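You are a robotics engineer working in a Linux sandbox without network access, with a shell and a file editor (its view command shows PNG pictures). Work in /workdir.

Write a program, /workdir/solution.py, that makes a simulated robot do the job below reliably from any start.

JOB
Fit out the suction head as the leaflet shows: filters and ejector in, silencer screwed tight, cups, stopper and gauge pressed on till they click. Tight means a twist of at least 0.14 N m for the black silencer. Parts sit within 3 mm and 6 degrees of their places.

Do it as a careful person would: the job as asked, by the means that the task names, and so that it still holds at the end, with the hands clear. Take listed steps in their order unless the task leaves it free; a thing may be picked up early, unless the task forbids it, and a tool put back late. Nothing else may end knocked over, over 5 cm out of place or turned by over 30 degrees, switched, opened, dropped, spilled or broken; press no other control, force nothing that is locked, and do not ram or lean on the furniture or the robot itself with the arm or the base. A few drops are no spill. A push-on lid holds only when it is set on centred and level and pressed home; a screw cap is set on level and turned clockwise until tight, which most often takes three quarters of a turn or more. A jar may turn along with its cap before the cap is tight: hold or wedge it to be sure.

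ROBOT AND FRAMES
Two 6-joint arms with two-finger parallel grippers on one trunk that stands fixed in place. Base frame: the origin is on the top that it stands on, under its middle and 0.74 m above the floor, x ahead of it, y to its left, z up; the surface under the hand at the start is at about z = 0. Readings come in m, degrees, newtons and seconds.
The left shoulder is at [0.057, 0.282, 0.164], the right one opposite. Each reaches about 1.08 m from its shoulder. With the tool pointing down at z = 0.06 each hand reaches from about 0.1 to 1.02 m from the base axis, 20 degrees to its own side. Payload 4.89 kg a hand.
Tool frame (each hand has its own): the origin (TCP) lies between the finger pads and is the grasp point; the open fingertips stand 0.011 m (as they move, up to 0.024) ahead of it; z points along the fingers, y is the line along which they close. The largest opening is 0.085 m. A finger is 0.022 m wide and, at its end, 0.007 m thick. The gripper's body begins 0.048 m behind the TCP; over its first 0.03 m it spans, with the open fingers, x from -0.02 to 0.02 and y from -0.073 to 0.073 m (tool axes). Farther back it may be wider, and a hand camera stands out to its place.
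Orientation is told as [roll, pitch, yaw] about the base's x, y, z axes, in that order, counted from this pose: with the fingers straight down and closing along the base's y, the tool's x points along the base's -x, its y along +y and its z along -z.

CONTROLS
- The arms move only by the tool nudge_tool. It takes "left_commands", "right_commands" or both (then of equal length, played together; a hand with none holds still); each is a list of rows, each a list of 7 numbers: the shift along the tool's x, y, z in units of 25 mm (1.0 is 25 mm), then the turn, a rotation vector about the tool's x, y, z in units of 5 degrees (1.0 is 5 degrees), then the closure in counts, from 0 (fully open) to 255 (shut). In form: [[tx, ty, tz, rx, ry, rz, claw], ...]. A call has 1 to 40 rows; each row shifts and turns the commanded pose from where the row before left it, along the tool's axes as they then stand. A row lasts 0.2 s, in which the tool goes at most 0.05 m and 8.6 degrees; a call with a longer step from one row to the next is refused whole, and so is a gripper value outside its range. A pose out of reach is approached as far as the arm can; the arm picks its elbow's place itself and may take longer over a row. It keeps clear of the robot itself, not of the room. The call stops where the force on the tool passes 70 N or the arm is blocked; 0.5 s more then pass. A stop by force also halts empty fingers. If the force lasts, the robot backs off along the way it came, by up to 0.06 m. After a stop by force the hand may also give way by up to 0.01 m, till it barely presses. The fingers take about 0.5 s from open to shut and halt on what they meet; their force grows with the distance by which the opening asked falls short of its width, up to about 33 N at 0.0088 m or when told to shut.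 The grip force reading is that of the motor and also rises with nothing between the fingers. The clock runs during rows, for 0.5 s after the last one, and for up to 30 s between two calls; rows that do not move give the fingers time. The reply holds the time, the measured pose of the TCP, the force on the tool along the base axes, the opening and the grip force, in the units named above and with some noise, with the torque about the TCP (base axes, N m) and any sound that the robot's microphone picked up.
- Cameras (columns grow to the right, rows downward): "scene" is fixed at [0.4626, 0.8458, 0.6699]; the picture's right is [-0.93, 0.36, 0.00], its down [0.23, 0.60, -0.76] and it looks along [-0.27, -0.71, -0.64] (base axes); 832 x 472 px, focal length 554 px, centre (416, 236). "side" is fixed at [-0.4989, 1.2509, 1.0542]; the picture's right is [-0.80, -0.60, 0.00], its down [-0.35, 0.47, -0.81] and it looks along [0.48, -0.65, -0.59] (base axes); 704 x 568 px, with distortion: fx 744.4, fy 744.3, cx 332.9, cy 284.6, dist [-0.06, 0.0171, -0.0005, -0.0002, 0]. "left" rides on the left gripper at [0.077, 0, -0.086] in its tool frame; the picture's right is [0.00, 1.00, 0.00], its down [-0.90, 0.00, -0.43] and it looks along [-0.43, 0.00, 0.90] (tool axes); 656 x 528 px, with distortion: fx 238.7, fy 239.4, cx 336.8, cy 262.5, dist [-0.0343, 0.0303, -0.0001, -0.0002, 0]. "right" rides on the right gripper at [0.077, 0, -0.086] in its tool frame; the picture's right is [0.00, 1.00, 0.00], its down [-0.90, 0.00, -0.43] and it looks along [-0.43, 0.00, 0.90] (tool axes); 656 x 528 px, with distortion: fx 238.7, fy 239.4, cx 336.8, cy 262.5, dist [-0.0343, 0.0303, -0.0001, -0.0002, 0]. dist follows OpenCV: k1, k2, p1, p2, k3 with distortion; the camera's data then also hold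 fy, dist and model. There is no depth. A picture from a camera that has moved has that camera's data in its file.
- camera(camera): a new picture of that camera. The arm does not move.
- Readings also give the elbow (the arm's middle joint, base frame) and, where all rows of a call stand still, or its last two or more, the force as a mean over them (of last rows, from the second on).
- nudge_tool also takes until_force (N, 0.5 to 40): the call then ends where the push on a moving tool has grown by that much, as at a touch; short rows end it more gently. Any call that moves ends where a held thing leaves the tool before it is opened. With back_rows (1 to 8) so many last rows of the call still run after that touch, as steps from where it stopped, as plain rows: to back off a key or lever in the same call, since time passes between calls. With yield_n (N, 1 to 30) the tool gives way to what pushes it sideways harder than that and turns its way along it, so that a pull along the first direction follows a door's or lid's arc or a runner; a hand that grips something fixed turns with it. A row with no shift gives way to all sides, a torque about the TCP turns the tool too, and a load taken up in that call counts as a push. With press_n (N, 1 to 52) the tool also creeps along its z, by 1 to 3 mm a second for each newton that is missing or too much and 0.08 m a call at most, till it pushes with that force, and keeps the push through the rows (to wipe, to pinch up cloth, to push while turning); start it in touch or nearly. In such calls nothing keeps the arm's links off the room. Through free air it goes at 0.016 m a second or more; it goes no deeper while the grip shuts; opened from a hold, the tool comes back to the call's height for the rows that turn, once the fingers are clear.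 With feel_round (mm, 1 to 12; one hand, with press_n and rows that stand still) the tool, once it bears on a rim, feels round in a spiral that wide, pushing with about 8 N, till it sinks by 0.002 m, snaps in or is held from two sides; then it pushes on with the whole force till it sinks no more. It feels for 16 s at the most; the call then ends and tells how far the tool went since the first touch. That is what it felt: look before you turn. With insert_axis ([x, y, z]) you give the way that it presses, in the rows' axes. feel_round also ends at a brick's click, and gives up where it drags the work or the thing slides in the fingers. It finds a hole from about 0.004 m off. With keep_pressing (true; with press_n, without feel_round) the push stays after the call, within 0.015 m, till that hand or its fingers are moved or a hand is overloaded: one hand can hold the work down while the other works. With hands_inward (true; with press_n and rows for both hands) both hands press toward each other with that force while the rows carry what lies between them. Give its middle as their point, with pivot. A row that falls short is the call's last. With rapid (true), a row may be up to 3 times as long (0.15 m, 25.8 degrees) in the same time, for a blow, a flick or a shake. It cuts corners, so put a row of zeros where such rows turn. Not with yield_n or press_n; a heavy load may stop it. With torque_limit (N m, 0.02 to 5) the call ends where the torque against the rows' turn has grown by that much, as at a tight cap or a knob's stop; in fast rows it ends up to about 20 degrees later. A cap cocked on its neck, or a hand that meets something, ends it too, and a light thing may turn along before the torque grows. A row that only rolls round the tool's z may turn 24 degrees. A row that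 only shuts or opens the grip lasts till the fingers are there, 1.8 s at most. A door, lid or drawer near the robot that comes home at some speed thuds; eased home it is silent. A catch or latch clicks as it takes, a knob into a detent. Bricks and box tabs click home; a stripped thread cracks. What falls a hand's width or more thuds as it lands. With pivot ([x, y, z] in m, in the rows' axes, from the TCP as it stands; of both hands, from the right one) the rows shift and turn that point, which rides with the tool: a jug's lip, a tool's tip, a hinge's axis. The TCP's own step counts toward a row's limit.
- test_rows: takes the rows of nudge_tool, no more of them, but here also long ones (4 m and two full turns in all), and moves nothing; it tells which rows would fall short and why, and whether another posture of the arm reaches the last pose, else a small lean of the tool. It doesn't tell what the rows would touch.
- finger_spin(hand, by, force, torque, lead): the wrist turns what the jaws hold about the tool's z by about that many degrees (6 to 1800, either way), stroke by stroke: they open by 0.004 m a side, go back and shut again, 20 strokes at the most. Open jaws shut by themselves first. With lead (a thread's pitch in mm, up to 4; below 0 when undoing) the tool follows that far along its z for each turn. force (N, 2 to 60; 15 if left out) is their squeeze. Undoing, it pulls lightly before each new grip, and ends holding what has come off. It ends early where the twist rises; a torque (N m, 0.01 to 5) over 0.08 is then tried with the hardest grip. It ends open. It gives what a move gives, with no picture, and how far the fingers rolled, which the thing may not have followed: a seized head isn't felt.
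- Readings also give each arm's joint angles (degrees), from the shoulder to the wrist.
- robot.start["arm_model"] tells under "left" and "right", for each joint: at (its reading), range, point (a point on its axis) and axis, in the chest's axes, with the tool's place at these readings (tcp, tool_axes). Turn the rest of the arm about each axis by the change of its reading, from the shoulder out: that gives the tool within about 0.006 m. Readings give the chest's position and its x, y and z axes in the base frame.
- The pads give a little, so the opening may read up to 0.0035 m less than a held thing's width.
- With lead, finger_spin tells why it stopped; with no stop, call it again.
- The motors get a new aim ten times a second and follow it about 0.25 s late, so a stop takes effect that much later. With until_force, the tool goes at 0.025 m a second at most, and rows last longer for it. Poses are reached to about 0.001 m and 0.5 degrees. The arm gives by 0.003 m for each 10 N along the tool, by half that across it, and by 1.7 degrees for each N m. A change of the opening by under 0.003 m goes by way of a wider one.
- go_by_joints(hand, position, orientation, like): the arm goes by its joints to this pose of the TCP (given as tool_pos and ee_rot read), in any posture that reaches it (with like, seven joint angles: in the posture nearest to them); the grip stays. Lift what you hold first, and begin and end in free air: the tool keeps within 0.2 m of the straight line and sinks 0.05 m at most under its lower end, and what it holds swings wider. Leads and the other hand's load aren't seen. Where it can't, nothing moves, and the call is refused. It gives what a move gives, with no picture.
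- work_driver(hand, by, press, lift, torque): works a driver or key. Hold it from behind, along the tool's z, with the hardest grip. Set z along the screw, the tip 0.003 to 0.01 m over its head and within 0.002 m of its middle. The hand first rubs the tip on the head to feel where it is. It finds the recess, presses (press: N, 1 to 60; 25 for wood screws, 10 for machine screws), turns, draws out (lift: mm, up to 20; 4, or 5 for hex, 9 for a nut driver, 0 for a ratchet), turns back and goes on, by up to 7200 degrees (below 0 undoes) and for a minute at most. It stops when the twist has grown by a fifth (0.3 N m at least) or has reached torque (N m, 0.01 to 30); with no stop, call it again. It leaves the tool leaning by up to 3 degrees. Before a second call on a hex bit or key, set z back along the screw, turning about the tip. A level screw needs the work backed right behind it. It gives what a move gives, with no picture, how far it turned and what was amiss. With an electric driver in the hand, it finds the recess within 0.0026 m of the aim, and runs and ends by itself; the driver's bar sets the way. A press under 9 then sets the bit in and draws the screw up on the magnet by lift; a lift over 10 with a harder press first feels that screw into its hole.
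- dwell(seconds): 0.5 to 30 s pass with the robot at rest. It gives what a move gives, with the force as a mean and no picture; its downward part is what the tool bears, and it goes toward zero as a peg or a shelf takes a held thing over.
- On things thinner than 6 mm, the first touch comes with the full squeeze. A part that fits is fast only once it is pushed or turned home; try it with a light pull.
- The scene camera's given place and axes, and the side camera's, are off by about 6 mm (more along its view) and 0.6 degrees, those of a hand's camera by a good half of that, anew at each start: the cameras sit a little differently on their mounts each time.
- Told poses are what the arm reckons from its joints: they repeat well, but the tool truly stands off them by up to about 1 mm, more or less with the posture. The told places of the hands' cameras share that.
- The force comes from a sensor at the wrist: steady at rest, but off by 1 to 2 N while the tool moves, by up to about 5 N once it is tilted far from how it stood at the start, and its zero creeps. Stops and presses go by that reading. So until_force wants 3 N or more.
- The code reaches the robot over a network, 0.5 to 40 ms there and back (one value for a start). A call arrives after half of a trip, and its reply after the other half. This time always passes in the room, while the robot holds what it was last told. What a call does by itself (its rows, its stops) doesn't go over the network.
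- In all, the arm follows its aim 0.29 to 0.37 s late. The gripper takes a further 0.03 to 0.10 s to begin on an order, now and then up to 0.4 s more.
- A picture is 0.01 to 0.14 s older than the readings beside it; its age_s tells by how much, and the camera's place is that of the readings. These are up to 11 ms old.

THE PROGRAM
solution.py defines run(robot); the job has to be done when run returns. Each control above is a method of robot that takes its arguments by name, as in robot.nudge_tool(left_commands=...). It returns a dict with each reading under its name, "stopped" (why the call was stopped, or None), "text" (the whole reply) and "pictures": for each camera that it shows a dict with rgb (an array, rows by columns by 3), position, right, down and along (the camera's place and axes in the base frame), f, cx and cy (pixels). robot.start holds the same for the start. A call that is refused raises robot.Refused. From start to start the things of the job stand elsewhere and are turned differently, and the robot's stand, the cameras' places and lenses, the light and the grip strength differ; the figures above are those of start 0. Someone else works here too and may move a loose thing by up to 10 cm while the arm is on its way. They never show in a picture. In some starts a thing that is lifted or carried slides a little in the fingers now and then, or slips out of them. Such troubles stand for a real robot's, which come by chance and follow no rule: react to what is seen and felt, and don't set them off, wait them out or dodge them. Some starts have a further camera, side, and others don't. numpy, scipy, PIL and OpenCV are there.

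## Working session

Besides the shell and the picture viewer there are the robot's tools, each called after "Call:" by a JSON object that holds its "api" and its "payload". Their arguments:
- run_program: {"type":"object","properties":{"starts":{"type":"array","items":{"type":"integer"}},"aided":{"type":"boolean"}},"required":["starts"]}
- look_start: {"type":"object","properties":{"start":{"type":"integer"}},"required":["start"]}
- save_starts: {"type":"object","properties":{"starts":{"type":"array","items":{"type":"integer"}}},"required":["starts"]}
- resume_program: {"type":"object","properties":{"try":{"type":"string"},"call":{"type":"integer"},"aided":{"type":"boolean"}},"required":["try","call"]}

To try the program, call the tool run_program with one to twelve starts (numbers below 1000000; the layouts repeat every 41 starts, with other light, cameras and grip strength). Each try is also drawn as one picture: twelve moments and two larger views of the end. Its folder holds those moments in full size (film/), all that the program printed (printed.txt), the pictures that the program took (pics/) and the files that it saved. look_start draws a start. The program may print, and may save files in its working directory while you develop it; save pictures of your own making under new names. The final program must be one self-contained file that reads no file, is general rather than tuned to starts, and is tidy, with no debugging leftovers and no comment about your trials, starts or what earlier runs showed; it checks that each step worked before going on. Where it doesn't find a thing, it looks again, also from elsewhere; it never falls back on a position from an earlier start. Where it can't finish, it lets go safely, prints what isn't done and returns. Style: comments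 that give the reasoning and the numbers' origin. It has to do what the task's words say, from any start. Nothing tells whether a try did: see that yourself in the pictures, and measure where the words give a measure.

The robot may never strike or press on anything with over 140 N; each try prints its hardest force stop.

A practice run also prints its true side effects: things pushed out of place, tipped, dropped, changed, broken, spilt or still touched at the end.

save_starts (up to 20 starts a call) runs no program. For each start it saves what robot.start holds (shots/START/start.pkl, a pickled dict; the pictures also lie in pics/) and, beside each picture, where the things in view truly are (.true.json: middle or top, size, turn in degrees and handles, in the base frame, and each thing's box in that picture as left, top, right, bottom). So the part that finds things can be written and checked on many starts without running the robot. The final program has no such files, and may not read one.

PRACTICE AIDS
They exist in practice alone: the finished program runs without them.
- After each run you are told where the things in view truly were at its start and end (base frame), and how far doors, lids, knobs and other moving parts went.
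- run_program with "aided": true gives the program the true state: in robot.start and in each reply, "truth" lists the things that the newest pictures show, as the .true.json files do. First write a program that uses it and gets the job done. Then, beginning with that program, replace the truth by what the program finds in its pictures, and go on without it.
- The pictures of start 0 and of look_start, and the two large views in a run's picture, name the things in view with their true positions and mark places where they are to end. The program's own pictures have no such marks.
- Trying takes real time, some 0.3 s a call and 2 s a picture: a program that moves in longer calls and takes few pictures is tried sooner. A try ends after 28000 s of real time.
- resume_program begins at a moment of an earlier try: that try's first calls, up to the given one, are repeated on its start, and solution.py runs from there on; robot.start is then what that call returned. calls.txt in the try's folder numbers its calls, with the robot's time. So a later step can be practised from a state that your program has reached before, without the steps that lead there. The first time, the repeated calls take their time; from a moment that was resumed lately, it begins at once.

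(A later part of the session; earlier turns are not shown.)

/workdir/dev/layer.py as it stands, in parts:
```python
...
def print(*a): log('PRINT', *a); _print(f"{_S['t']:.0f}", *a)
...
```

View /tmp/a.png

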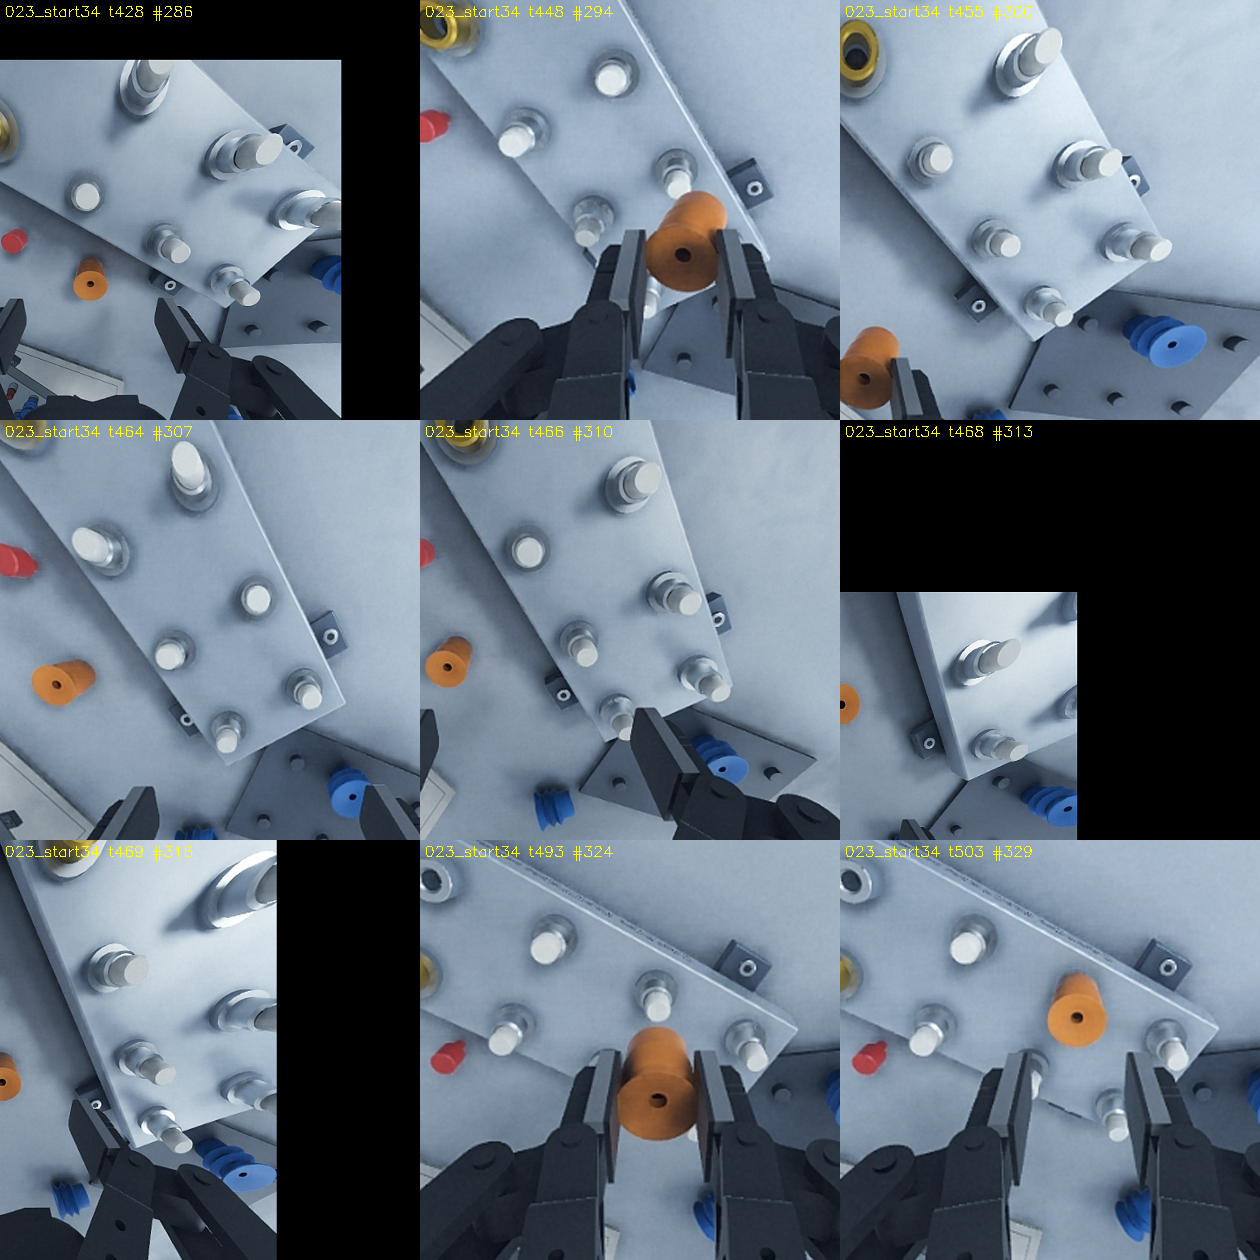

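View /tmp/b.png

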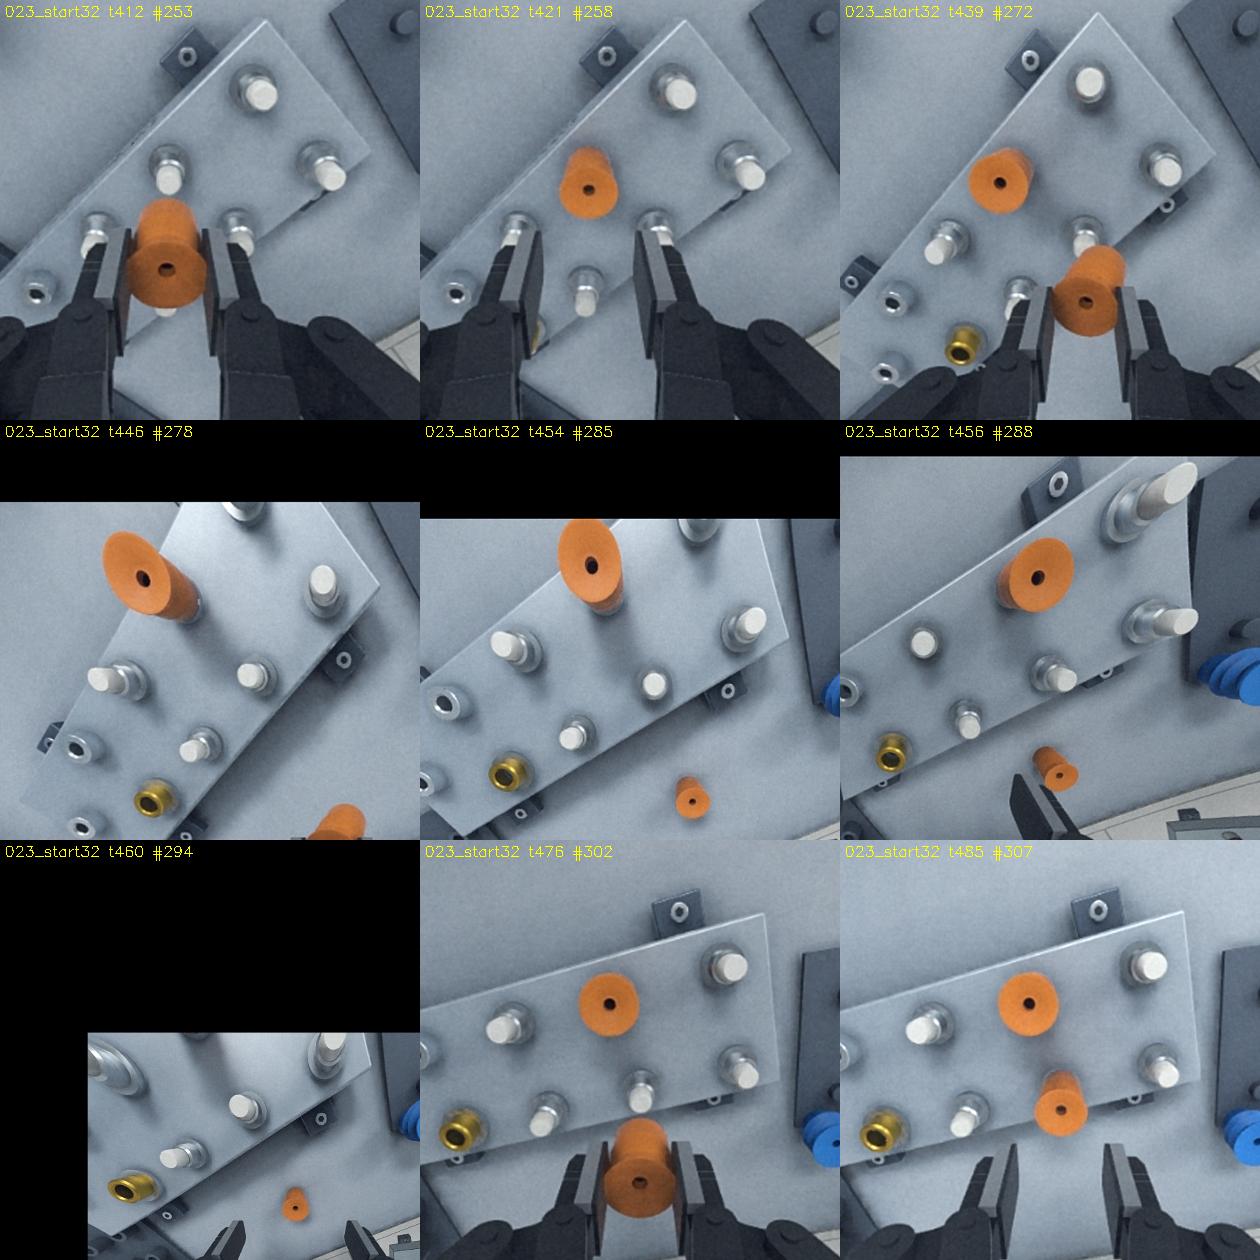

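```bash
cd /workdir; awk '$2>700{printf "%s:%s:%s ", $1, $2, substr($4,1,3)}' runs/023_start33/calls.txt | tr ' ' '\n' | grep -v tes | tr '\n' ' '; echo; python dev/headpics.py 023_start33 0.13 -0.259 740 1200 40 0.13 /tmp/a.png; python -c "
import cv2; im=cv2.imread('/tmp/a.png'); print(im.shape)"
```

```text
370:700.7:nud 372:703.8:nud 373:703.8:cam 375:705.6:nud 376:705.6:cam 378:725.2:nud 379:730.1:nud 380:733.6:nud 381:735.8:nud 383:738.1:nud 384:738.1:cam 386:739.9:nud 387:739.9:cam 389:752.9:nud 390:755.7:nud 391:756.7:nud 392:758.7:nud 394:762.6:nud 395:764.4:nud 396:766.3:nud 397:768.0:nud 398:769.1:nud 399:771.3:nud 401:773.0:nud 402:773.0:cam 404:774.6:nud 405:774.6:cam 407:795.9:nud 408:798.7:nud 409:799.7:nud 410:801.8:nud 412:806.0:nud 413:807.9:nud 414:809.7:nud 415:811.4:nud 416:812.6:nud 417:814.6:nud 419:817.8:nud 420:817.8:cam 422:819.4:nud 423:819.4:cam 425:830.8:nud 426:833.6:nud 427:834.7:nud 428:836.7:nud 430:839.4:nud 431:840.8:nud 432:843.9:nud 433:850.4:nud 434:851.4:nud 435:853.2:nud 437:854.7:nud 438:854.7:cam 440:856.3:nud 441:856.3:cam 443:862.1:nud 445:865.0:nud 446:865.0:cam 448:866.5:nud 449:866.6:cam 451:872.0:nud 452:875.0:nud 453:876.0:nud 454:878.0:nud 456:880.1:nud 457:880.2:cam 458:881.6:nud 459:886.5:nud 460:887.9:nud 461:889.5:nud 462:889.5:cam 464:892.2:nud 465:892.2:cam 467:893.8:nud 468:893.8:cam 470:915.9:nud 471:918.7:nud 472:919.7:nud 473:921.8:nud 475:923.7:nud 476:923.7:cam 477:925.1:nud 478:930.4:nud 479:931.5:nud 480:933.1:nud 481:933.1:cam 483:935.1:nud 484:935.2:cam 486:936.7:nud 487:936.8:cam 489:941.8:nud 490:944.8:nud 491:946.5:nud 492:948.7:nud 494:950.6:nud 495:950.6:cam 496:952.0:nud 497:956.9:nud 498:958.0:nud 499:959.6:nud 500:959.6:cam 502:963.7:nud 503:963.8:cam 505:965.3:nud 506:965.4:cam 508:971.8:nud 509:974.8:nud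 510:976.5:nud 511:978.7:nud 513:982.6:nud 514:982.6:cam 515:984.0:nud 516:989.1:nud 517:990.1:nud 518:991.8:nud 519:991.8:cam 521:994.6:nud 522:994.7:cam 524:996.2:nud 525:996.2:cam 527:1001.2:nud 528:1004.2:nud 529:1005.8:nud 530:1007.9:nud 532:1010.0:nud 533:1010.0:cam 534:1011.4:nud 535:1015.4:nud 536:1018.0:nud 537:1019.0:nud 538:1020.6:nud 539:1020.7:cam 541:1023.9:nud 542:1023.9:cam 544:1025.5:nud 545:1025.5:cam 547:1027.7:nud 548:1030.5:nud 549:1032.1:nud 550:1034.1:nud 552:1036.8:nud 553:1036.9:cam 554:1038.3:nud 555:1042.3:nud 556:1044.8:nud 557:1045.9:nud 558:1047.5:nud 559:1047.5:cam 561:1050.5:nud 563:1053.2:nud 564:1053.2:cam 566:1055.0:nud 567:1055.0:cam 569:1061.8:nud 570:1064.9:nud 571:1065.9:nud 572:1068.1:nud 574:1072.8:nud 575:1074.3:nud 576:1078.0:nud 577:1082.1:nud 578:1083.2:nud 579:1085.0:nud 581:1086.7:nud 582:1086.7:cam 584:1088.3:nud 585:1088.3:cam 587:1091.3:nud 588:1091.4:cam 590:1092.9:nud 591:1093.0:cam 593:1101.0:nud 594:1103.8:nud 595:1105.4:nud 596:1107.5:nud 598:1111.4:nud 599:1111.4:cam 600:1113.8:nud 601:1115.6:nud 602:1117.5:nud 603:1118.5:nud 604:1120.5:nud 606:1123.3:nud 607:1123.3:cam 609:1124.9:nud 610:1124.9:cam 612:1136.2:nud 613:1139.3:nud 614:1140.9:nud 615:1143.1:nud 617:1145.0:nud 618:1145.1:cam 619:1146.7:nud 620:1151.2:nud 621:1154.4:nud 622:1204.0:fin 623:1239.1:fin 624:1240.7:nud 625:1240.7:cam 627:1243.9:nud 628:1244.0:cam 630:1245.7:nud 631:1245.8:cam 633:1250.9:nud 634:1253.9:nud 635:1254.9:nud 636:1256.9:nud 638:1261.0:nud 639:1261.0:cam 640:1263.0:nud 641:1264.8:nud 642:1267.6:nud 643:1268.8:nud 644:1271.0:nud 646:1272.7:nud 647:1272.8:cam 649:1274.3:nud 650:1274.4:cam 652:1277.0:nud 653:1280.0:nud 654:1281.1:nud 655:1283.3:nud 657:1286.8:nud 658:1286.8:cam 659:1288.8:nud 660:1290.6:nud 661:1292.4:nud 662:1293.7:nud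 663:1295.9:nud 665:1297.4:nud 666:1297.4:cam 668:1299.0:nud 669:1299.0:cam 671:1306.2:nud 672:1309.3:nud 673:1310.5:nud 674:1312.5:nud 676:1318.1:nud 677:1318.1:cam 678:1319.7:nud 679:1322.9:nud 680:1327.4:nud 681:1329.5:nud 682:1332.5:nud 683:1333.5:nud 684:1335.4:nud 685:1335.4:cam 687:1339.1:nud 688:1339.2:cam 690:1340.7:nud 691:1340.8:cam 693:1345.2:nud 694:1348.0:nud 695:1349.0:nud 696:1351.3:nud 698:1354.6:nud 699:1354.6:cam 700:1356.5:nud 701:1360.4:nud 702:1365.0:nud 703:1366.0:nud 704:1367.8:nud 705:1367.9:cam 707:1370.4:nud 708:1370.4:cam 710:1372.2:nud 711:1372.2:cam 713:1374.6:nud 714:1374.6:cam 716:1376.4:nud 717:1376.4:cam 719:1381.5:nud 
(1260, 1260, 3)
```

```bash
cd /workdir; python dev/headpics.py 023_start33 0.15 -0.26 100 1200 40 0.13 /tmp/a.png; python -c "
import cv2; im=cv2.imread('/tmp/a.png'); print(im.shape)
import numpy as np
t=[im[i:i+420,j:j+420] for i in range(0,im.shape[0],420) for j in range(0,1260,420)]
t=[cv2.resize(x,(300,300),interpolation=cv2.INTER_AREA) for x in t]
while len(t)%5: t.append(np.zeros((300,300,3),np.uint8))
cv2.imwrite('/tmp/a.png',np.vstack([np.hstack(t[i:i+5]) for i in range(0,len(t),5)]))"; awk '$2>120 && $2<740{printf "%s:%s:%s ", $1, $2, substr($4,1,3)}' runs/023_start33/calls.txt | tr ' ' '\n' | grep cam | tr '\n' ' '
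```

```text
(2940, 1260, 3)
99:131.9:cam 102:133.5:cam 110:152.8:cam 118:164.8:cam 121:166.3:cam 136:200.9:cam 139:202.7:cam 154:232.6:cam 157:234.2:cam 172:274.7:cam 175:276.5:cam 190:300.1:cam 193:301.7:cam 196:304.9:cam 199:306.5:cam 214:356.9:cam 217:358.5:cam 220:361.8:cam 223:363.4:cam 238:389.1:cam 241:390.7:cam 244:393.3:cam 247:394.9:cam 262:424.6:cam 265:426.2:cam 268:430.4:cam 271:432.0:cam 286:462.9:cam 289:464.4:cam 292:467.2:cam 295:468.8:cam 303:512.2:cam 306:514.2:cam 309:533.6:cam 312:535.5:cam 315:546.1:cam 318:547.9:cam 327:577.5:cam 330:579.3:cam 339:610.0:cam 342:611.8:cam 351:633.9:cam 354:635.7:cam 362:673.4:cam 365:674.9:cam 373:703.8:cam 376:705.6:cam 384:738.1:cam 387:739.9:cam 
```

View /tmp/a.png

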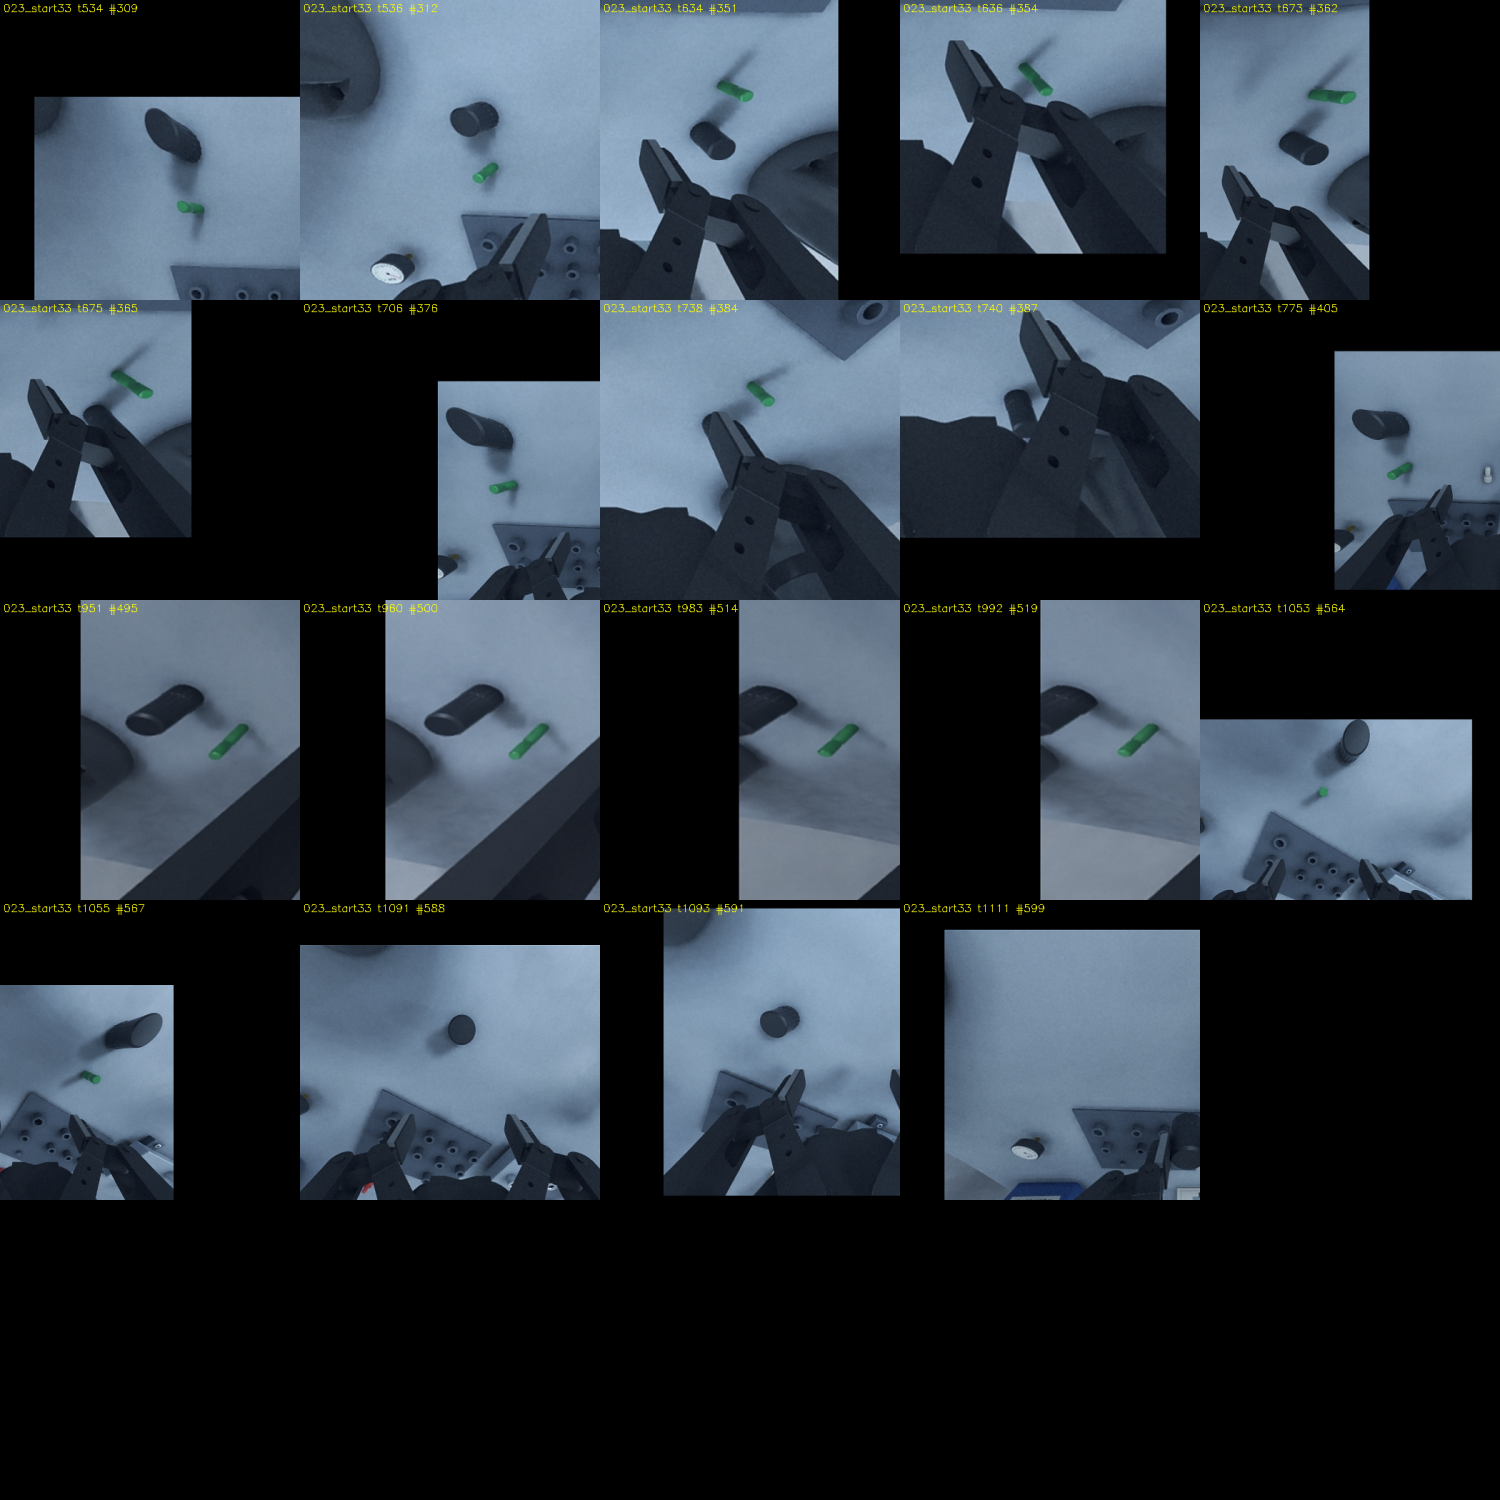

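```bash
cd /workdir; python dev/headpics.py 023_start33 0.283 -0.103 460 780 24 0.075 /tmp/a.png; python -c "
import cv2; im=cv2.imread('/tmp/a.png'); print(im.shape)
import numpy as np
t=[im[i:i+420,j:j+420] for i in range(0,im.shape[0],420) for j in range(0,1260,420)]
t=[cv2.resize(x,(300,300),interpolation=cv2.INTER_AREA) for x in t]
t=[x for x in t if x.any()]
while len(t)%5: t.append(np.zeros((300,300,3),np.uint8))
cv2.imwrite('/tmp/a.png',np.vstack([np.hstack(t[i:i+5]) for i in range(0,len(t),5)]))"; awk '$2>460 && $2<780{printf "%s:%s:%s ", $1, $2, substr($4,1,3)}' runs/023_start33/calls.txt | tr ' ' '\n' | grep -v tes | tr '\n' ' '
```

```text
(2940, 1260, 3)
283:460.9:nud 285:462.8:nud 286:462.9:cam 288:464.4:nud 289:464.4:cam 291:467.2:nud 292:467.2:cam 294:468.8:nud 295:468.8:cam 297:497.2:nud 298:500.2:nud 299:506.0:nud 300:508.0:nud 302:512.1:nud 303:512.2:cam 305:514.1:nud 306:514.2:cam 308:533.5:nud 309:533.6:cam 311:535.5:nud 312:535.5:cam 314:546.0:nud 315:546.1:cam 317:547.8:nud 318:547.9:cam 320:564.8:nud 321:567.8:nud 322:568.9:nud 323:570.3:nud 324:575.3:nud 326:577.4:nud 327:577.5:cam 329:579.2:nud 330:579.3:cam 332:594.2:nud 333:597.2:nud 334:598.9:nud 335:599.9:nud 336:604.7:nud 338:610.0:nud 339:610.0:cam 341:611.8:nud 342:611.8:cam 344:621.1:nud 345:624.2:nud 346:625.2:nud 347:626.2:nud 348:631.0:nud 350:633.9:nud 351:633.9:cam 353:635.7:nud 354:635.7:cam 356:656.3:nud 357:659.4:nud 358:663.2:nud 359:665.2:nud 361:673.3:nud 362:673.4:cam 364:674.9:nud 365:674.9:cam 367:693.3:nud 368:696.3:nud 369:698.5:nud 370:700.7:nud 372:703.8:nud 373:703.8:cam 375:705.6:nud 376:705.6:cam 378:725.2:nud 379:730.1:nud 380:733.6:nud 381:735.8:nud 383:738.1:nud 384:738.1:cam 386:739.9:nud 387:739.9:cam 389:752.9:nud 390:755.7:nud 391:756.7:nud 392:758.7:nud 394:762.6:nud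 395:764.4:nud 396:766.3:nud 397:768.0:nud 398:769.1:nud 399:771.3:nud 401:773.0:nud 402:773.0:cam 404:774.6:nud 405:774.6:cam 
```

View /tmp/a.png

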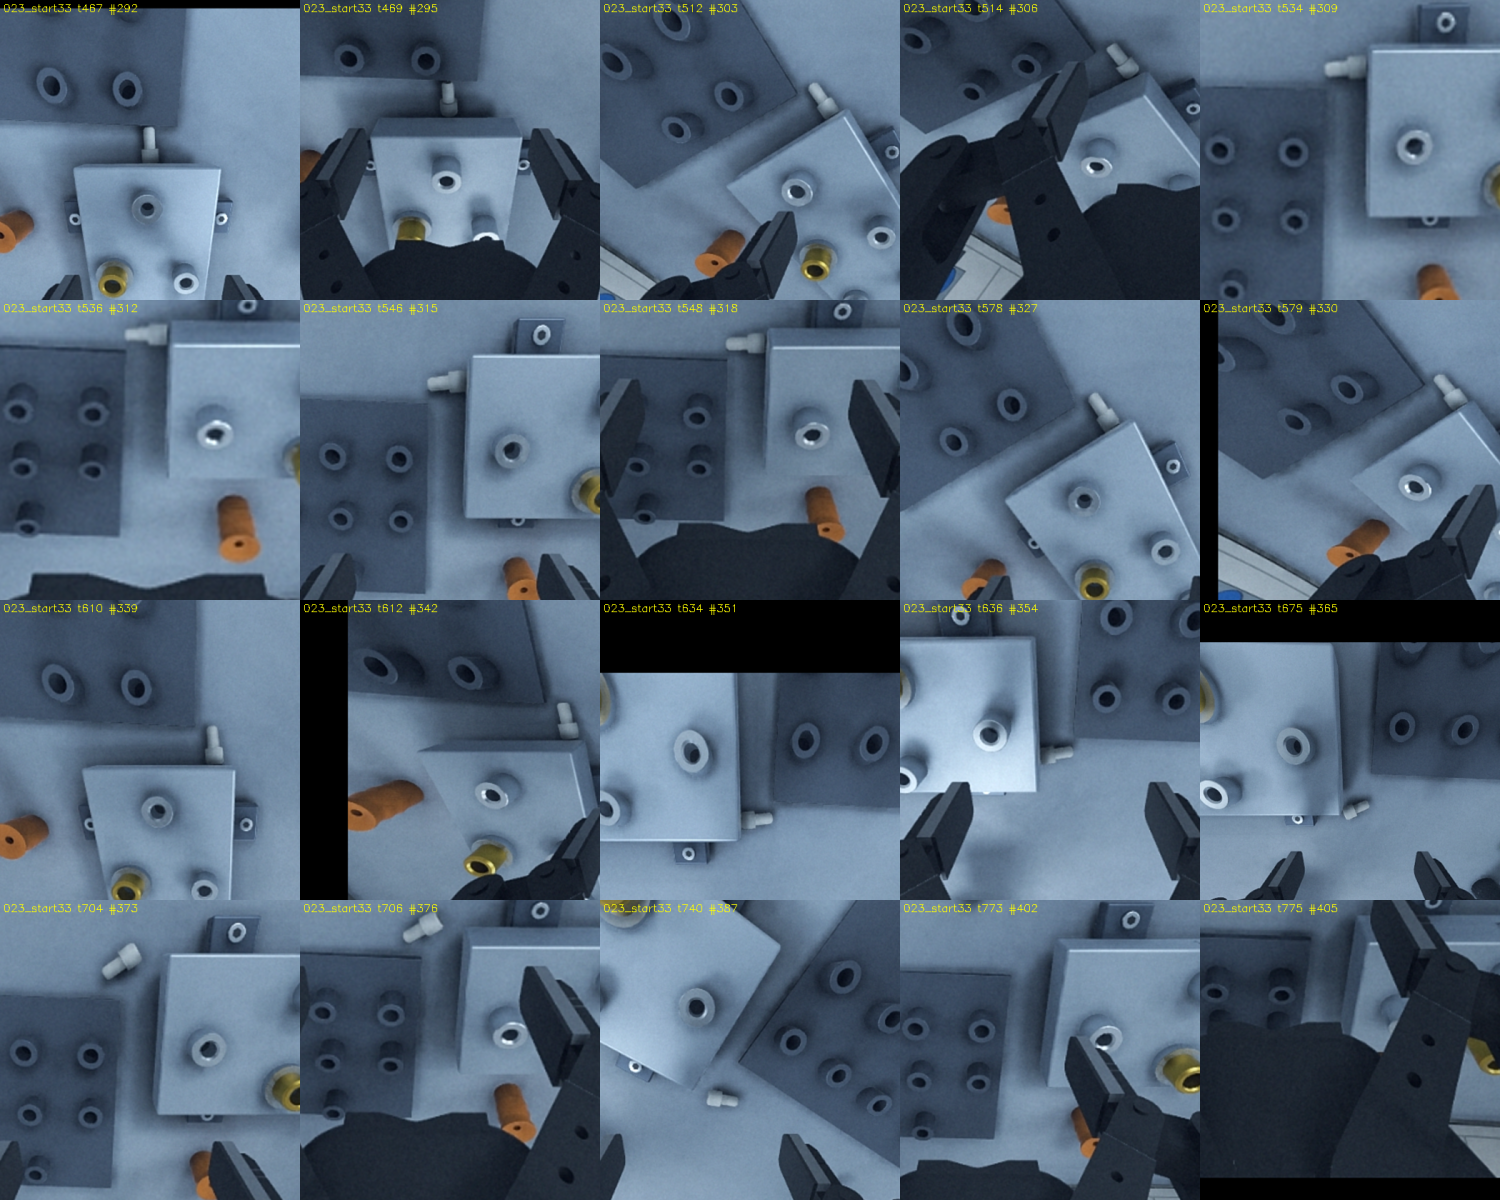

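Call:
{"api": "run_program", "payload": {"starts": [36,37,38,39,40]}}

```text
start 36: the program ran to its end; ended at 850 s after 496 calls; force stops 0; side effects: none; picture: runs/024_start36/film.png
truly, at the start (base frame, m): white filter middle [0.325, -0.227, 0.018], turned -153.0 degrees; white filter middle [0.376, -0.296, 0.012], turned -89.0 degrees; white filter middle [0.256, -0.037, 0.006], turned 89.0 degrees; white filter middle [0.361, 0.199, 0.012], turned -85.0 degrees; white filter middle [0.538, -0.215, 0.012], turned -152.0 degrees; white filter middle [0.219, -0.141, 0.012], turned 75.0 degrees; green ejector cartridge middle [0.475, 0.041, 0.018], turned -168.0 degrees; large suction cup middle [0.383, 0.495, 0.017], turned 128.0 degrees; small suction cup middle [0.226, 0.377, 0.023], turned 110.0 degrees; large suction cup middle [0.45, 0.367, 0.017], turned -67.0 degrees; large suction cup middle [0.453, 0.282, 0.017], turned -40.0 degrees; small suction cup middle [0.445, 0.186, 0.017], turned 125.0 degrees; large suction cup middle [0.29, 0.317, 0.017], turned 44.0 degrees; black silencer middle [0.418, -0.119, 0.025], turned 128.0 degrees; red stopper middle [0.44, 0.028, 0.013], turned 106.0 degrees; vacuum gauge middle [0.241, -0.329, 0.017], turned -76.0 degrees
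truly, at the end (base frame, m): white filter middle [0.314, 0.205, 0.051], turned -48.0 degrees; white filter middle [0.313, 0.264, 0.051], turned -17.0 degrees; white filter middle [0.257, 0.146, 0.051], turned -90.0 degrees; white filter middle [0.313, 0.146, 0.051], turned -101.0 degrees; white filter middle [0.257, 0.263, 0.051], turned -105.0 degrees; white filter middle [0.257, 0.204, 0.051], turned 135.0 degrees; large suction cup middle [0.257, 0.264, 0.058], turned 128.0 degrees; small suction cup middle [0.313, 0.205, 0.058], turned -71.0 degrees; large suction cup middle [0.313, 0.146, 0.058], turned -111.0 degrees; large suction cup middle [0.313, 0.264, 0.058], turned -40.0 degrees; small suction cup middle [0.257, 0.205, 0.058], turned 140.0 degrees; large suction cup middle [0.257, 0.146, 0.058], turned -76.0 degrees; black silencer middle [0.311, 0.088, 0.06], turned 162.0 degrees; red stopper middle [0.257, 0.088, 0.051], turned 78.0 degrees; vacuum gauge middle [0.285, 0.032, 0.055], turned 90.0 degrees; cup board middle [0.259, 0.463, 0.007], turned -82.0 degrees
Done: all parts are fitted.

start 37: the program ran to its end; ended at 847 s after 476 calls; force stops 0; side effects: none; picture: runs/024_start37/film.png
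truly, at the start (base frame, m): white filter middle [0.509, -0.29, 0.012], turned -9.0 degrees; white filter middle [0.314, -0.472, 0.012], turned 8.0 degrees; white filter middle [0.166, -0.037, 0.012], turned 79.0 degrees; white filter middle [0.373, 0.023, 0.012], turned 70.0 degrees; white filter middle [0.342, 0.143, 0.012], turned 113.0 degrees; white filter middle [0.151, -0.282, 0.012], turned -83.0 degrees; green ejector cartridge middle [0.34, -0.054, 0.018], turned 33.0 degrees; large suction cup middle [0.518, 0.395, 0.017], turned -137.0 degrees; small suction cup middle [0.106, 0.058, 0.017], turned 144.0 degrees; large suction cup middle [0.431, 0.111, 0.017], turned -52.0 degrees; large suction cup middle [0.39, 0.421, 0.017], turned -62.0 degrees; small suction cup middle [0.413, -0.056, 0.017], turned -49.0 degrees; large suction cup middle [0.19, 0.363, 0.017], turned 91.0 degrees; black silencer middle [0.177, -0.187, 0.019], turned -169.0 degrees; red stopper middle [0.389, -0.011, 0.013], turned -22.0 degrees; vacuum gauge middle [0.583, -0.307, 0.017], turned -10.0 degrees
truly, at the end (base frame, m): white filter middle [0.257, 0.055, 0.051], turned 37.0 degrees; white filter middle [0.313, 0.055, 0.051], turned 127.0 degrees; white filter middle [0.257, 0.114, 0.051], turned 80.0 degrees; white filter middle [0.257, -0.004, 0.051], turned 42.0 degrees; white filter middle [0.313, 0.114, 0.051], turned 69.0 degrees; white filter middle [0.313, -0.004, 0.051], turned -98.0 degrees; green ejector cartridge middle [0.311, -0.062, 0.054], turned -13.0 degrees; large suction cup middle [0.313, 0.114, 0.058], turned 178.0 degrees; small suction cup middle [0.313, 0.055, 0.058], turned -176.0 degrees; large suction cup middle [0.257, -0.004, 0.058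], turned -67.0 degrees; large suction cup middle [0.257, 0.114, 0.058], turned -122.0 degrees; small suction cup middle [0.257, 0.055, 0.058], turned -49.0 degrees; large suction cup middle [0.313, -0.004, 0.058], turned -74.0 degrees; black silencer middle [0.311, -0.062, 0.06], turned -130.0 degrees; red stopper middle [0.257, -0.062, 0.051], turned -6.0 degrees; vacuum gauge middle [0.285, -0.118, 0.055], turned 20.0 degrees
Setback: the fingers did not close on the small cup.
Done: all parts are fitted.

start 38: the program ran to its end; ended at 1010 s after 531 calls; force stops 0; side effects: none; picture: runs/024_start38/film.png
truly, at the start (base frame, m): white filter middle [0.332, -0.243, 0.018], turned 67.0 degrees; white filter middle [0.393, -0.006, 0.012], turned 166.0 degrees; white filter middle [0.438, -0.351, 0.012], turned -64.0 degrees; white filter middle [0.345, 0.113, 0.012], turned 132.0 degrees; white filter middle [0.253, -0.15, 0.006], turned 68.0 degrees; white filter middle [0.282, -0.05, 0.012], turned 166.0 degrees; green ejector cartridge middle [0.168, -0.293, 0.018], turned 68.0 degrees; large suction cup middle [0.416, 0.168, 0.017], turned -101.0 degrees; small suction cup middle [0.244, 0.338, 0.017], turned -132.0 degrees; large suction cup middle [0.467, 0.379, 0.017], turned -161.0 degrees; large suction cup middle [0.188, 0.345, 0.017], turned 3.0 degrees; small suction cup middle [0.347, 0.486, 0.017], turned 110.0 degrees; large suction cup middle [0.447, 0.071, 0.017], turned 46.0 degrees; black silencer middle [0.355, -0.189, 0.025], turned -66.0 degrees; red stopper middle [0.174, -0.242, 0.013], turned -120.0 degrees; vacuum gauge middle [0.458, -0.018, 0.017], turned 47.0 degrees
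truly, at the end (base frame, m): white filter middle [0.257, 0.155, 0.051], turned 112.0 degrees; white filter middle [0.314, 0.096, 0.051], turned -179.0 degrees; white filter middle [0.258, 0.214, 0.051], turned 40.0 degrees; white filter middle [0.313, 0.155, 0.051], turned 100.0 degrees; white filter middle [0.257, 0.096, 0.051], turned 66.0 degrees; white filter middle [0.313, 0.214, 0.051], turned 137.0 degrees; green ejector cartridge middle [0.311, 0.038, 0.054], turned -166.0 degrees; large suction cup middle [0.257, 0.096, 0.058], turned -130.0 degrees; small suction cup middle [0.257, 0.155, 0.058], turned 77.0 degrees; large suction cup middle [0.313, 0.214, 0.058], turned 170.0 degrees; large suction cup middle [0.257, 0.214, 0.058], turned -102.0 degrees; small suction cup middle [0.313, 0.155, 0.058], turned 34.0 degrees; large suction cup middle [0.313, 0.096, 0.058], turned 46.0 degrees; black silencer middle [0.311, 0.038, 0.06], turned -80.0 degrees; red stopper middle [0.257, 0.038, 0.051], turned -110.0 degrees; vacuum gauge middle [0.285, -0.018, 0.055], turned 62.0 degrees
Done: all parts are fitted.

start 39: the program ran to its end; ended at 811 s after 457 calls; force stops 0; side effects: none; picture: runs/024_start39/film.png
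truly, at the start (base frame, m): white filter middle [0.193, -0.321, 0.012], turned 84.0 degrees; white filter middle [0.439, 0.053, 0.012], turned 117.0 degrees; white filter middle [0.183, -0.292, 0.012], turned 16.0 degrees; white filter middle [0.44, -0.037, 0.012], turned 79.0 degrees; white filter middle [0.391, 0.109, 0.012], turned -127.0 degrees; white filter middle [0.343, -0.388, 0.012], turned 67.0 degrees; green ejector cartridge middle [0.397, -0.293, 0.024], turned -117.0 degrees; large suction cup middle [0.186, 0.025, 0.017], turned -115.0 degrees; small suction cup middle [0.499, 0.338, 0.017], turned 42.0 degrees; large suction cup middle [0.423, 0.253, 0.017], turned 146.0 degrees; large suction cup middle [0.359, 0.051, 0.017], turned 121.0 degrees; small suction cup middle [0.298, 0.204, 0.022], turned -45.0 degrees; large suction cup middle [0.401, 0.168, 0.017], turned -134.0 degrees; black silencer middle [0.455, -0.088, 0.025], turned 26.0 degrees; red stopper middle [0.214, -0.111, 0.013], turned -19.0 degrees; vacuum gauge middle [0.462, -0.172, 0.023], turned -168.0 degrees
truly, at the end (base frame, m): white filter middle [0.257, 0.164, 0.051], turned 100.0 degrees; white filter middle [0.313, 0.046, 0.051], turned 104.0 degrees; white filter middle [0.313, 0.105, 0.051], turned -160.0 degrees; white filter middle [0.257, 0.106, 0.051], turned 78.0 degrees; white filter middle [0.257, 0.046, 0.051], turned -143.0 degrees; white filter middle [0.313, 0.164, 0.051], turned 158.0 degrees; green ejector cartridge middle [0.311, -0.012, 0.054], turned -72.0 degrees; large suction cup middle [0.313, 0.046, 0.058], turned -130.0 degrees; small suction cup middle [0.313, 0.105, 0.058], turned 12.0 degrees; large suction cup middle [0.313, 0.164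, 0.058], turned 116.0 degrees; large suction cup middle [0.257, 0.046, 0.058], turned 76.0 degrees; small suction cup middle [0.257, 0.105, 0.058], turned 24.0 degrees; large suction cup middle [0.257, 0.164, 0.058], turned -149.0 degrees; black silencer middle [0.311, -0.012, 0.06], turned 51.0 degrees; red stopper middle [0.257, -0.012, 0.051], turned -19.0 degrees; vacuum gauge middle [0.285, -0.068, 0.055], turned -75.0 degrees
Done: all parts are fitted.

start 40: the program ran to its end; ended at 904 s after 493 calls; force stops 0; side effects: none; picture: runs/024_start40/film.png
truly, at the start (base frame, m): white filter middle [0.301, -0.23, 0.018], turned 60.0 degrees; white filter middle [0.336, -0.087, 0.012], turned -28.0 degrees; white filter middle [0.331, 0.076, 0.012], turned 87.0 degrees; white filter middle [0.18, -0.024, 0.012], turned 154.0 degrees; white filter middle [0.461, -0.356, 0.012], turned -26.0 degrees; white filter middle [0.329, 0.046, 0.012], turned 155.0 degrees; green ejector cartridge middle [0.253, -0.169, 0.018], turned -62.0 degrees; large suction cup middle [0.083, 0.268, 0.017], turned 165.0 degrees; small suction cup middle [0.371, 0.122, 0.017], turned -161.0 degrees; large suction cup middle [0.465, 0.361, 0.017], turned -137.0 degrees; large suction cup middle [0.288, 0.265, 0.023], turned -128.0 degrees; small suction cup middle [0.313, -0.014, 0.017], turned 44.0 degrees; large suction cup middle [0.448, 0.276, 0.017], turned -35.0 degrees; black silencer middle [0.135, -0.179, 0.019], turned 153.0 degrees; red stopper middle [0.376, -0.353, 0.013], turned 63.0 degrees; vacuum gauge middle [0.227, -0.416, 0.016], turned 53.0 degrees
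truly, at the end (base frame, m): white filter middle [0.263, 0.055, 0.051], turned 92.0 degrees; white filter middle [0.207, 0.114, 0.051], turned 4.0 degrees; white filter middle [0.207, 0.055, 0.051], turned 87.0 degrees; white filter middle [0.207, -0.004, 0.051], turned -145.0 degrees; white filter middle [0.263, 0.115, 0.051], turned 50.0 degrees; white filter middle [0.263, -0.004, 0.051], turned 109.0 degrees; green ejector cartridge middle [0.261, -0.062, 0.054], turned -92.0 degrees; large suction cup middle [0.263, -0.004, 0.058], turned 60.0 degrees; small suction cup middle [0.207, 0.055, 0.058], turned -175.0 degrees; large suction cup middle [0.263, 0.114, 0.058], turned 179.0 degrees; large suction cup middle [0.207, -0.004, 0.058], turned 173.0 degrees; small suction cup middle [0.263, 0.055, 0.058], turned 13.0 degrees; large suction cup middle [0.207, 0.114, 0.058], turned -80.0 degrees; black silencer middle [0.261, -0.062, 0.06], turned 142.0 degrees; red stopper middle [0.207, -0.062, 0.051], turned 123.0 degrees; vacuum gauge middle [0.235, -0.118, 0.055], turned 35.0 degrees
Setback: the fingers did not close on the silencer.
Done: all parts are fitted.
```

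```bash
cd /workdir; for s in 36 37 40; do echo "== $s"; awk '$2>100{printf "%s:%s:%s ", $1, $2, substr($4,1,3)}' runs/024_start$s/calls.txt | tr ' ' '\n' | grep "cam\|fin" | tr '\n' ' '; echo; done; T=$(grep finger_spin runs/024_start36/calls.txt | head -1 | awk '{print $2}'); python dev/headpics.py 024_start36 0.311 0.088 500 $(python -c "print($T+60)") 9 0.06 /tmp/a.png
```

```text
== 36
99:129.2:cam 102:131.0:cam 117:163.6:cam 120:165.1:cam 135:201.0:cam 138:202.5:cam 152:231.6:cam 155:233.1:cam 160:241.8:cam 163:243.3:cam 177:271.1:cam 180:272.6:cam 185:279.1:cam 188:280.9:cam 202:312.4:cam 205:313.9:cam 208:318.9:cam 211:320.4:cam 225:351.7:cam 228:353.3:cam 231:358.6:cam 234:360.1:cam 251:399.3:cam 254:400.9:cam 259:406.3:cam 262:408.0:cam 276:432.1:cam 279:433.6:cam 284:442.9:cam 287:444.5:cam 295:454.9:cam 301:465.3:cam 304:470.6:cam 307:472.2:cam 315:492.1:cam 320:501.6:cam 323:505.6:cam 326:507.2:cam 334:524.9:cam 340:535.3:cam 343:538.6:cam 346:540.1:cam 354:551.6:cam 359:561.1:cam 362:564.3:cam 365:565.9:cam 373:576.8:cam 378:586.6:cam 381:591.6:cam 384:593.2:cam 392:606.5:cam 397:615.6:cam 400:618.5:cam 403:620.0:cam 417:642.4:cam 420:643.9:cam 423:647.1:cam 426:648.7:cam 434:664.9:cam 438:728.0:fin 439:765.3:fin 441:767.0:cam 444:769.5:cam 447:771.0:cam 455:789.4:cam 460:798.8:cam 465:804.5:cam 468:806.3:cam 476:824.5:cam 482:835.2:cam 485:838.0:cam 488:839.7:cam 491:842.0:cam 494:843.8:cam 
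== 37
99:135.8:cam 102:137.5:cam 117:195.4:cam 120:197.1:cam 123:200.6:cam 126:202.3:cam 140:227.4:cam 143:229.1:cam 146:234.1:cam 149:235.8:cam 164:266.5:cam 167:268.2:cam 170:274.6:cam 173:276.2:cam 187:302.4:cam 190:304.0:cam 193:306.6:cam 196:308.3:cam 210:343.4:cam 213:345.0:cam 218:353.3:cam 221:355.0:cam 235:388.7:cam 238:390.4:cam 241:393.6:cam 244:395.3:cam 252:416.5:cam 257:426.0:cam 260:428.0:cam 263:429.7:cam 272:444.6:cam 275:446.3:cam 278:450.1:cam 281:452.0:cam 284:460.8:cam 287:462.6:cam 295:474.8:cam 301:486.0:cam 304:488.2:cam 307:490.1:cam 315:502.1:cam 320:511.5:cam 323:517.3:cam 326:519.2:cam 334:537.0:cam 340:549.5:cam 343:553.5:cam 346:555.2:cam 354:567.3:cam 360:578.2:cam 363:582.0:cam 366:583.7:cam 374:595.7:cam 379:605.5:cam 382:609.3:cam 385:611.0:cam 399:641.9:cam 402:643.6:cam 407:651.2:cam 410:652.9:cam 418:671.0:cam 421:729.8:fin 422:766.3:fin 424:768.1:cam 427:770.6:cam 430:772.2:cam 438:790.9:cam 443:800.2:cam 446:806.3:cam 449:808.0:cam 457:823.3:cam 462:833.4:cam 465:835.9:cam 468:837.8:cam 471:840.2:cam 474:842.1:cam 
== 40
99:127.7:cam 102:129.7:cam 117:158.3:cam 120:159.8:cam 123:162.5:cam 126:164.1:cam 140:195.6:cam 143:197.2:cam 146:200.4:cam 149:202.0:cam 164:245.0:cam 167:246.6:cam 170:250.1:cam 173:251.6:cam 188:287.2:cam 191:288.8:cam 194:292.0:cam 197:293.6:cam 212:341.4:cam 215:343.0:cam 218:349.8:cam 221:351.4:cam 236:380.0:cam 239:381.5:cam 244:390.1:cam 247:391.6:cam 255:406.4:cam 260:415.6:cam 263:418.0:cam 266:420.4:cam 274:445.8:cam 279:455.0:cam 282:457.5:cam 285:459.0:cam 293:476.6:cam 299:488.3:cam 302:493.0:cam 305:494.8:cam 313:510.3:cam 318:519.4:cam 321:522.5:cam 324:524.1:cam 332:535.8:cam 337:544.8:cam 340:548.2:cam 343:549.8:cam 351:561.4:cam 356:570.9:cam 361:577.2:cam 364:578.8:cam 379:616.8:cam 382:618.3:cam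 385:621.5:cam 388:623.1:cam 397:647.5:cam 400:649.2:cam 403:662.3:cam 406:664.2:cam 409:677.9:cam 412:679.5:cam 415:690.3:cam 418:692.3:cam 421:699.3:cam 424:701.0:cam 432:717.4:cam 436:777.0:fin 437:812.6:fin 439:814.3:cam 442:817.5:cam 445:819.0:cam 453:831.5:cam 459:842.6:cam 462:846.2:cam 465:847.8:cam 473:879.9:cam 479:891.4:cam 482:893.8:cam 485:895.6:cam 488:897.9:cam 491:899.7:cam 
```

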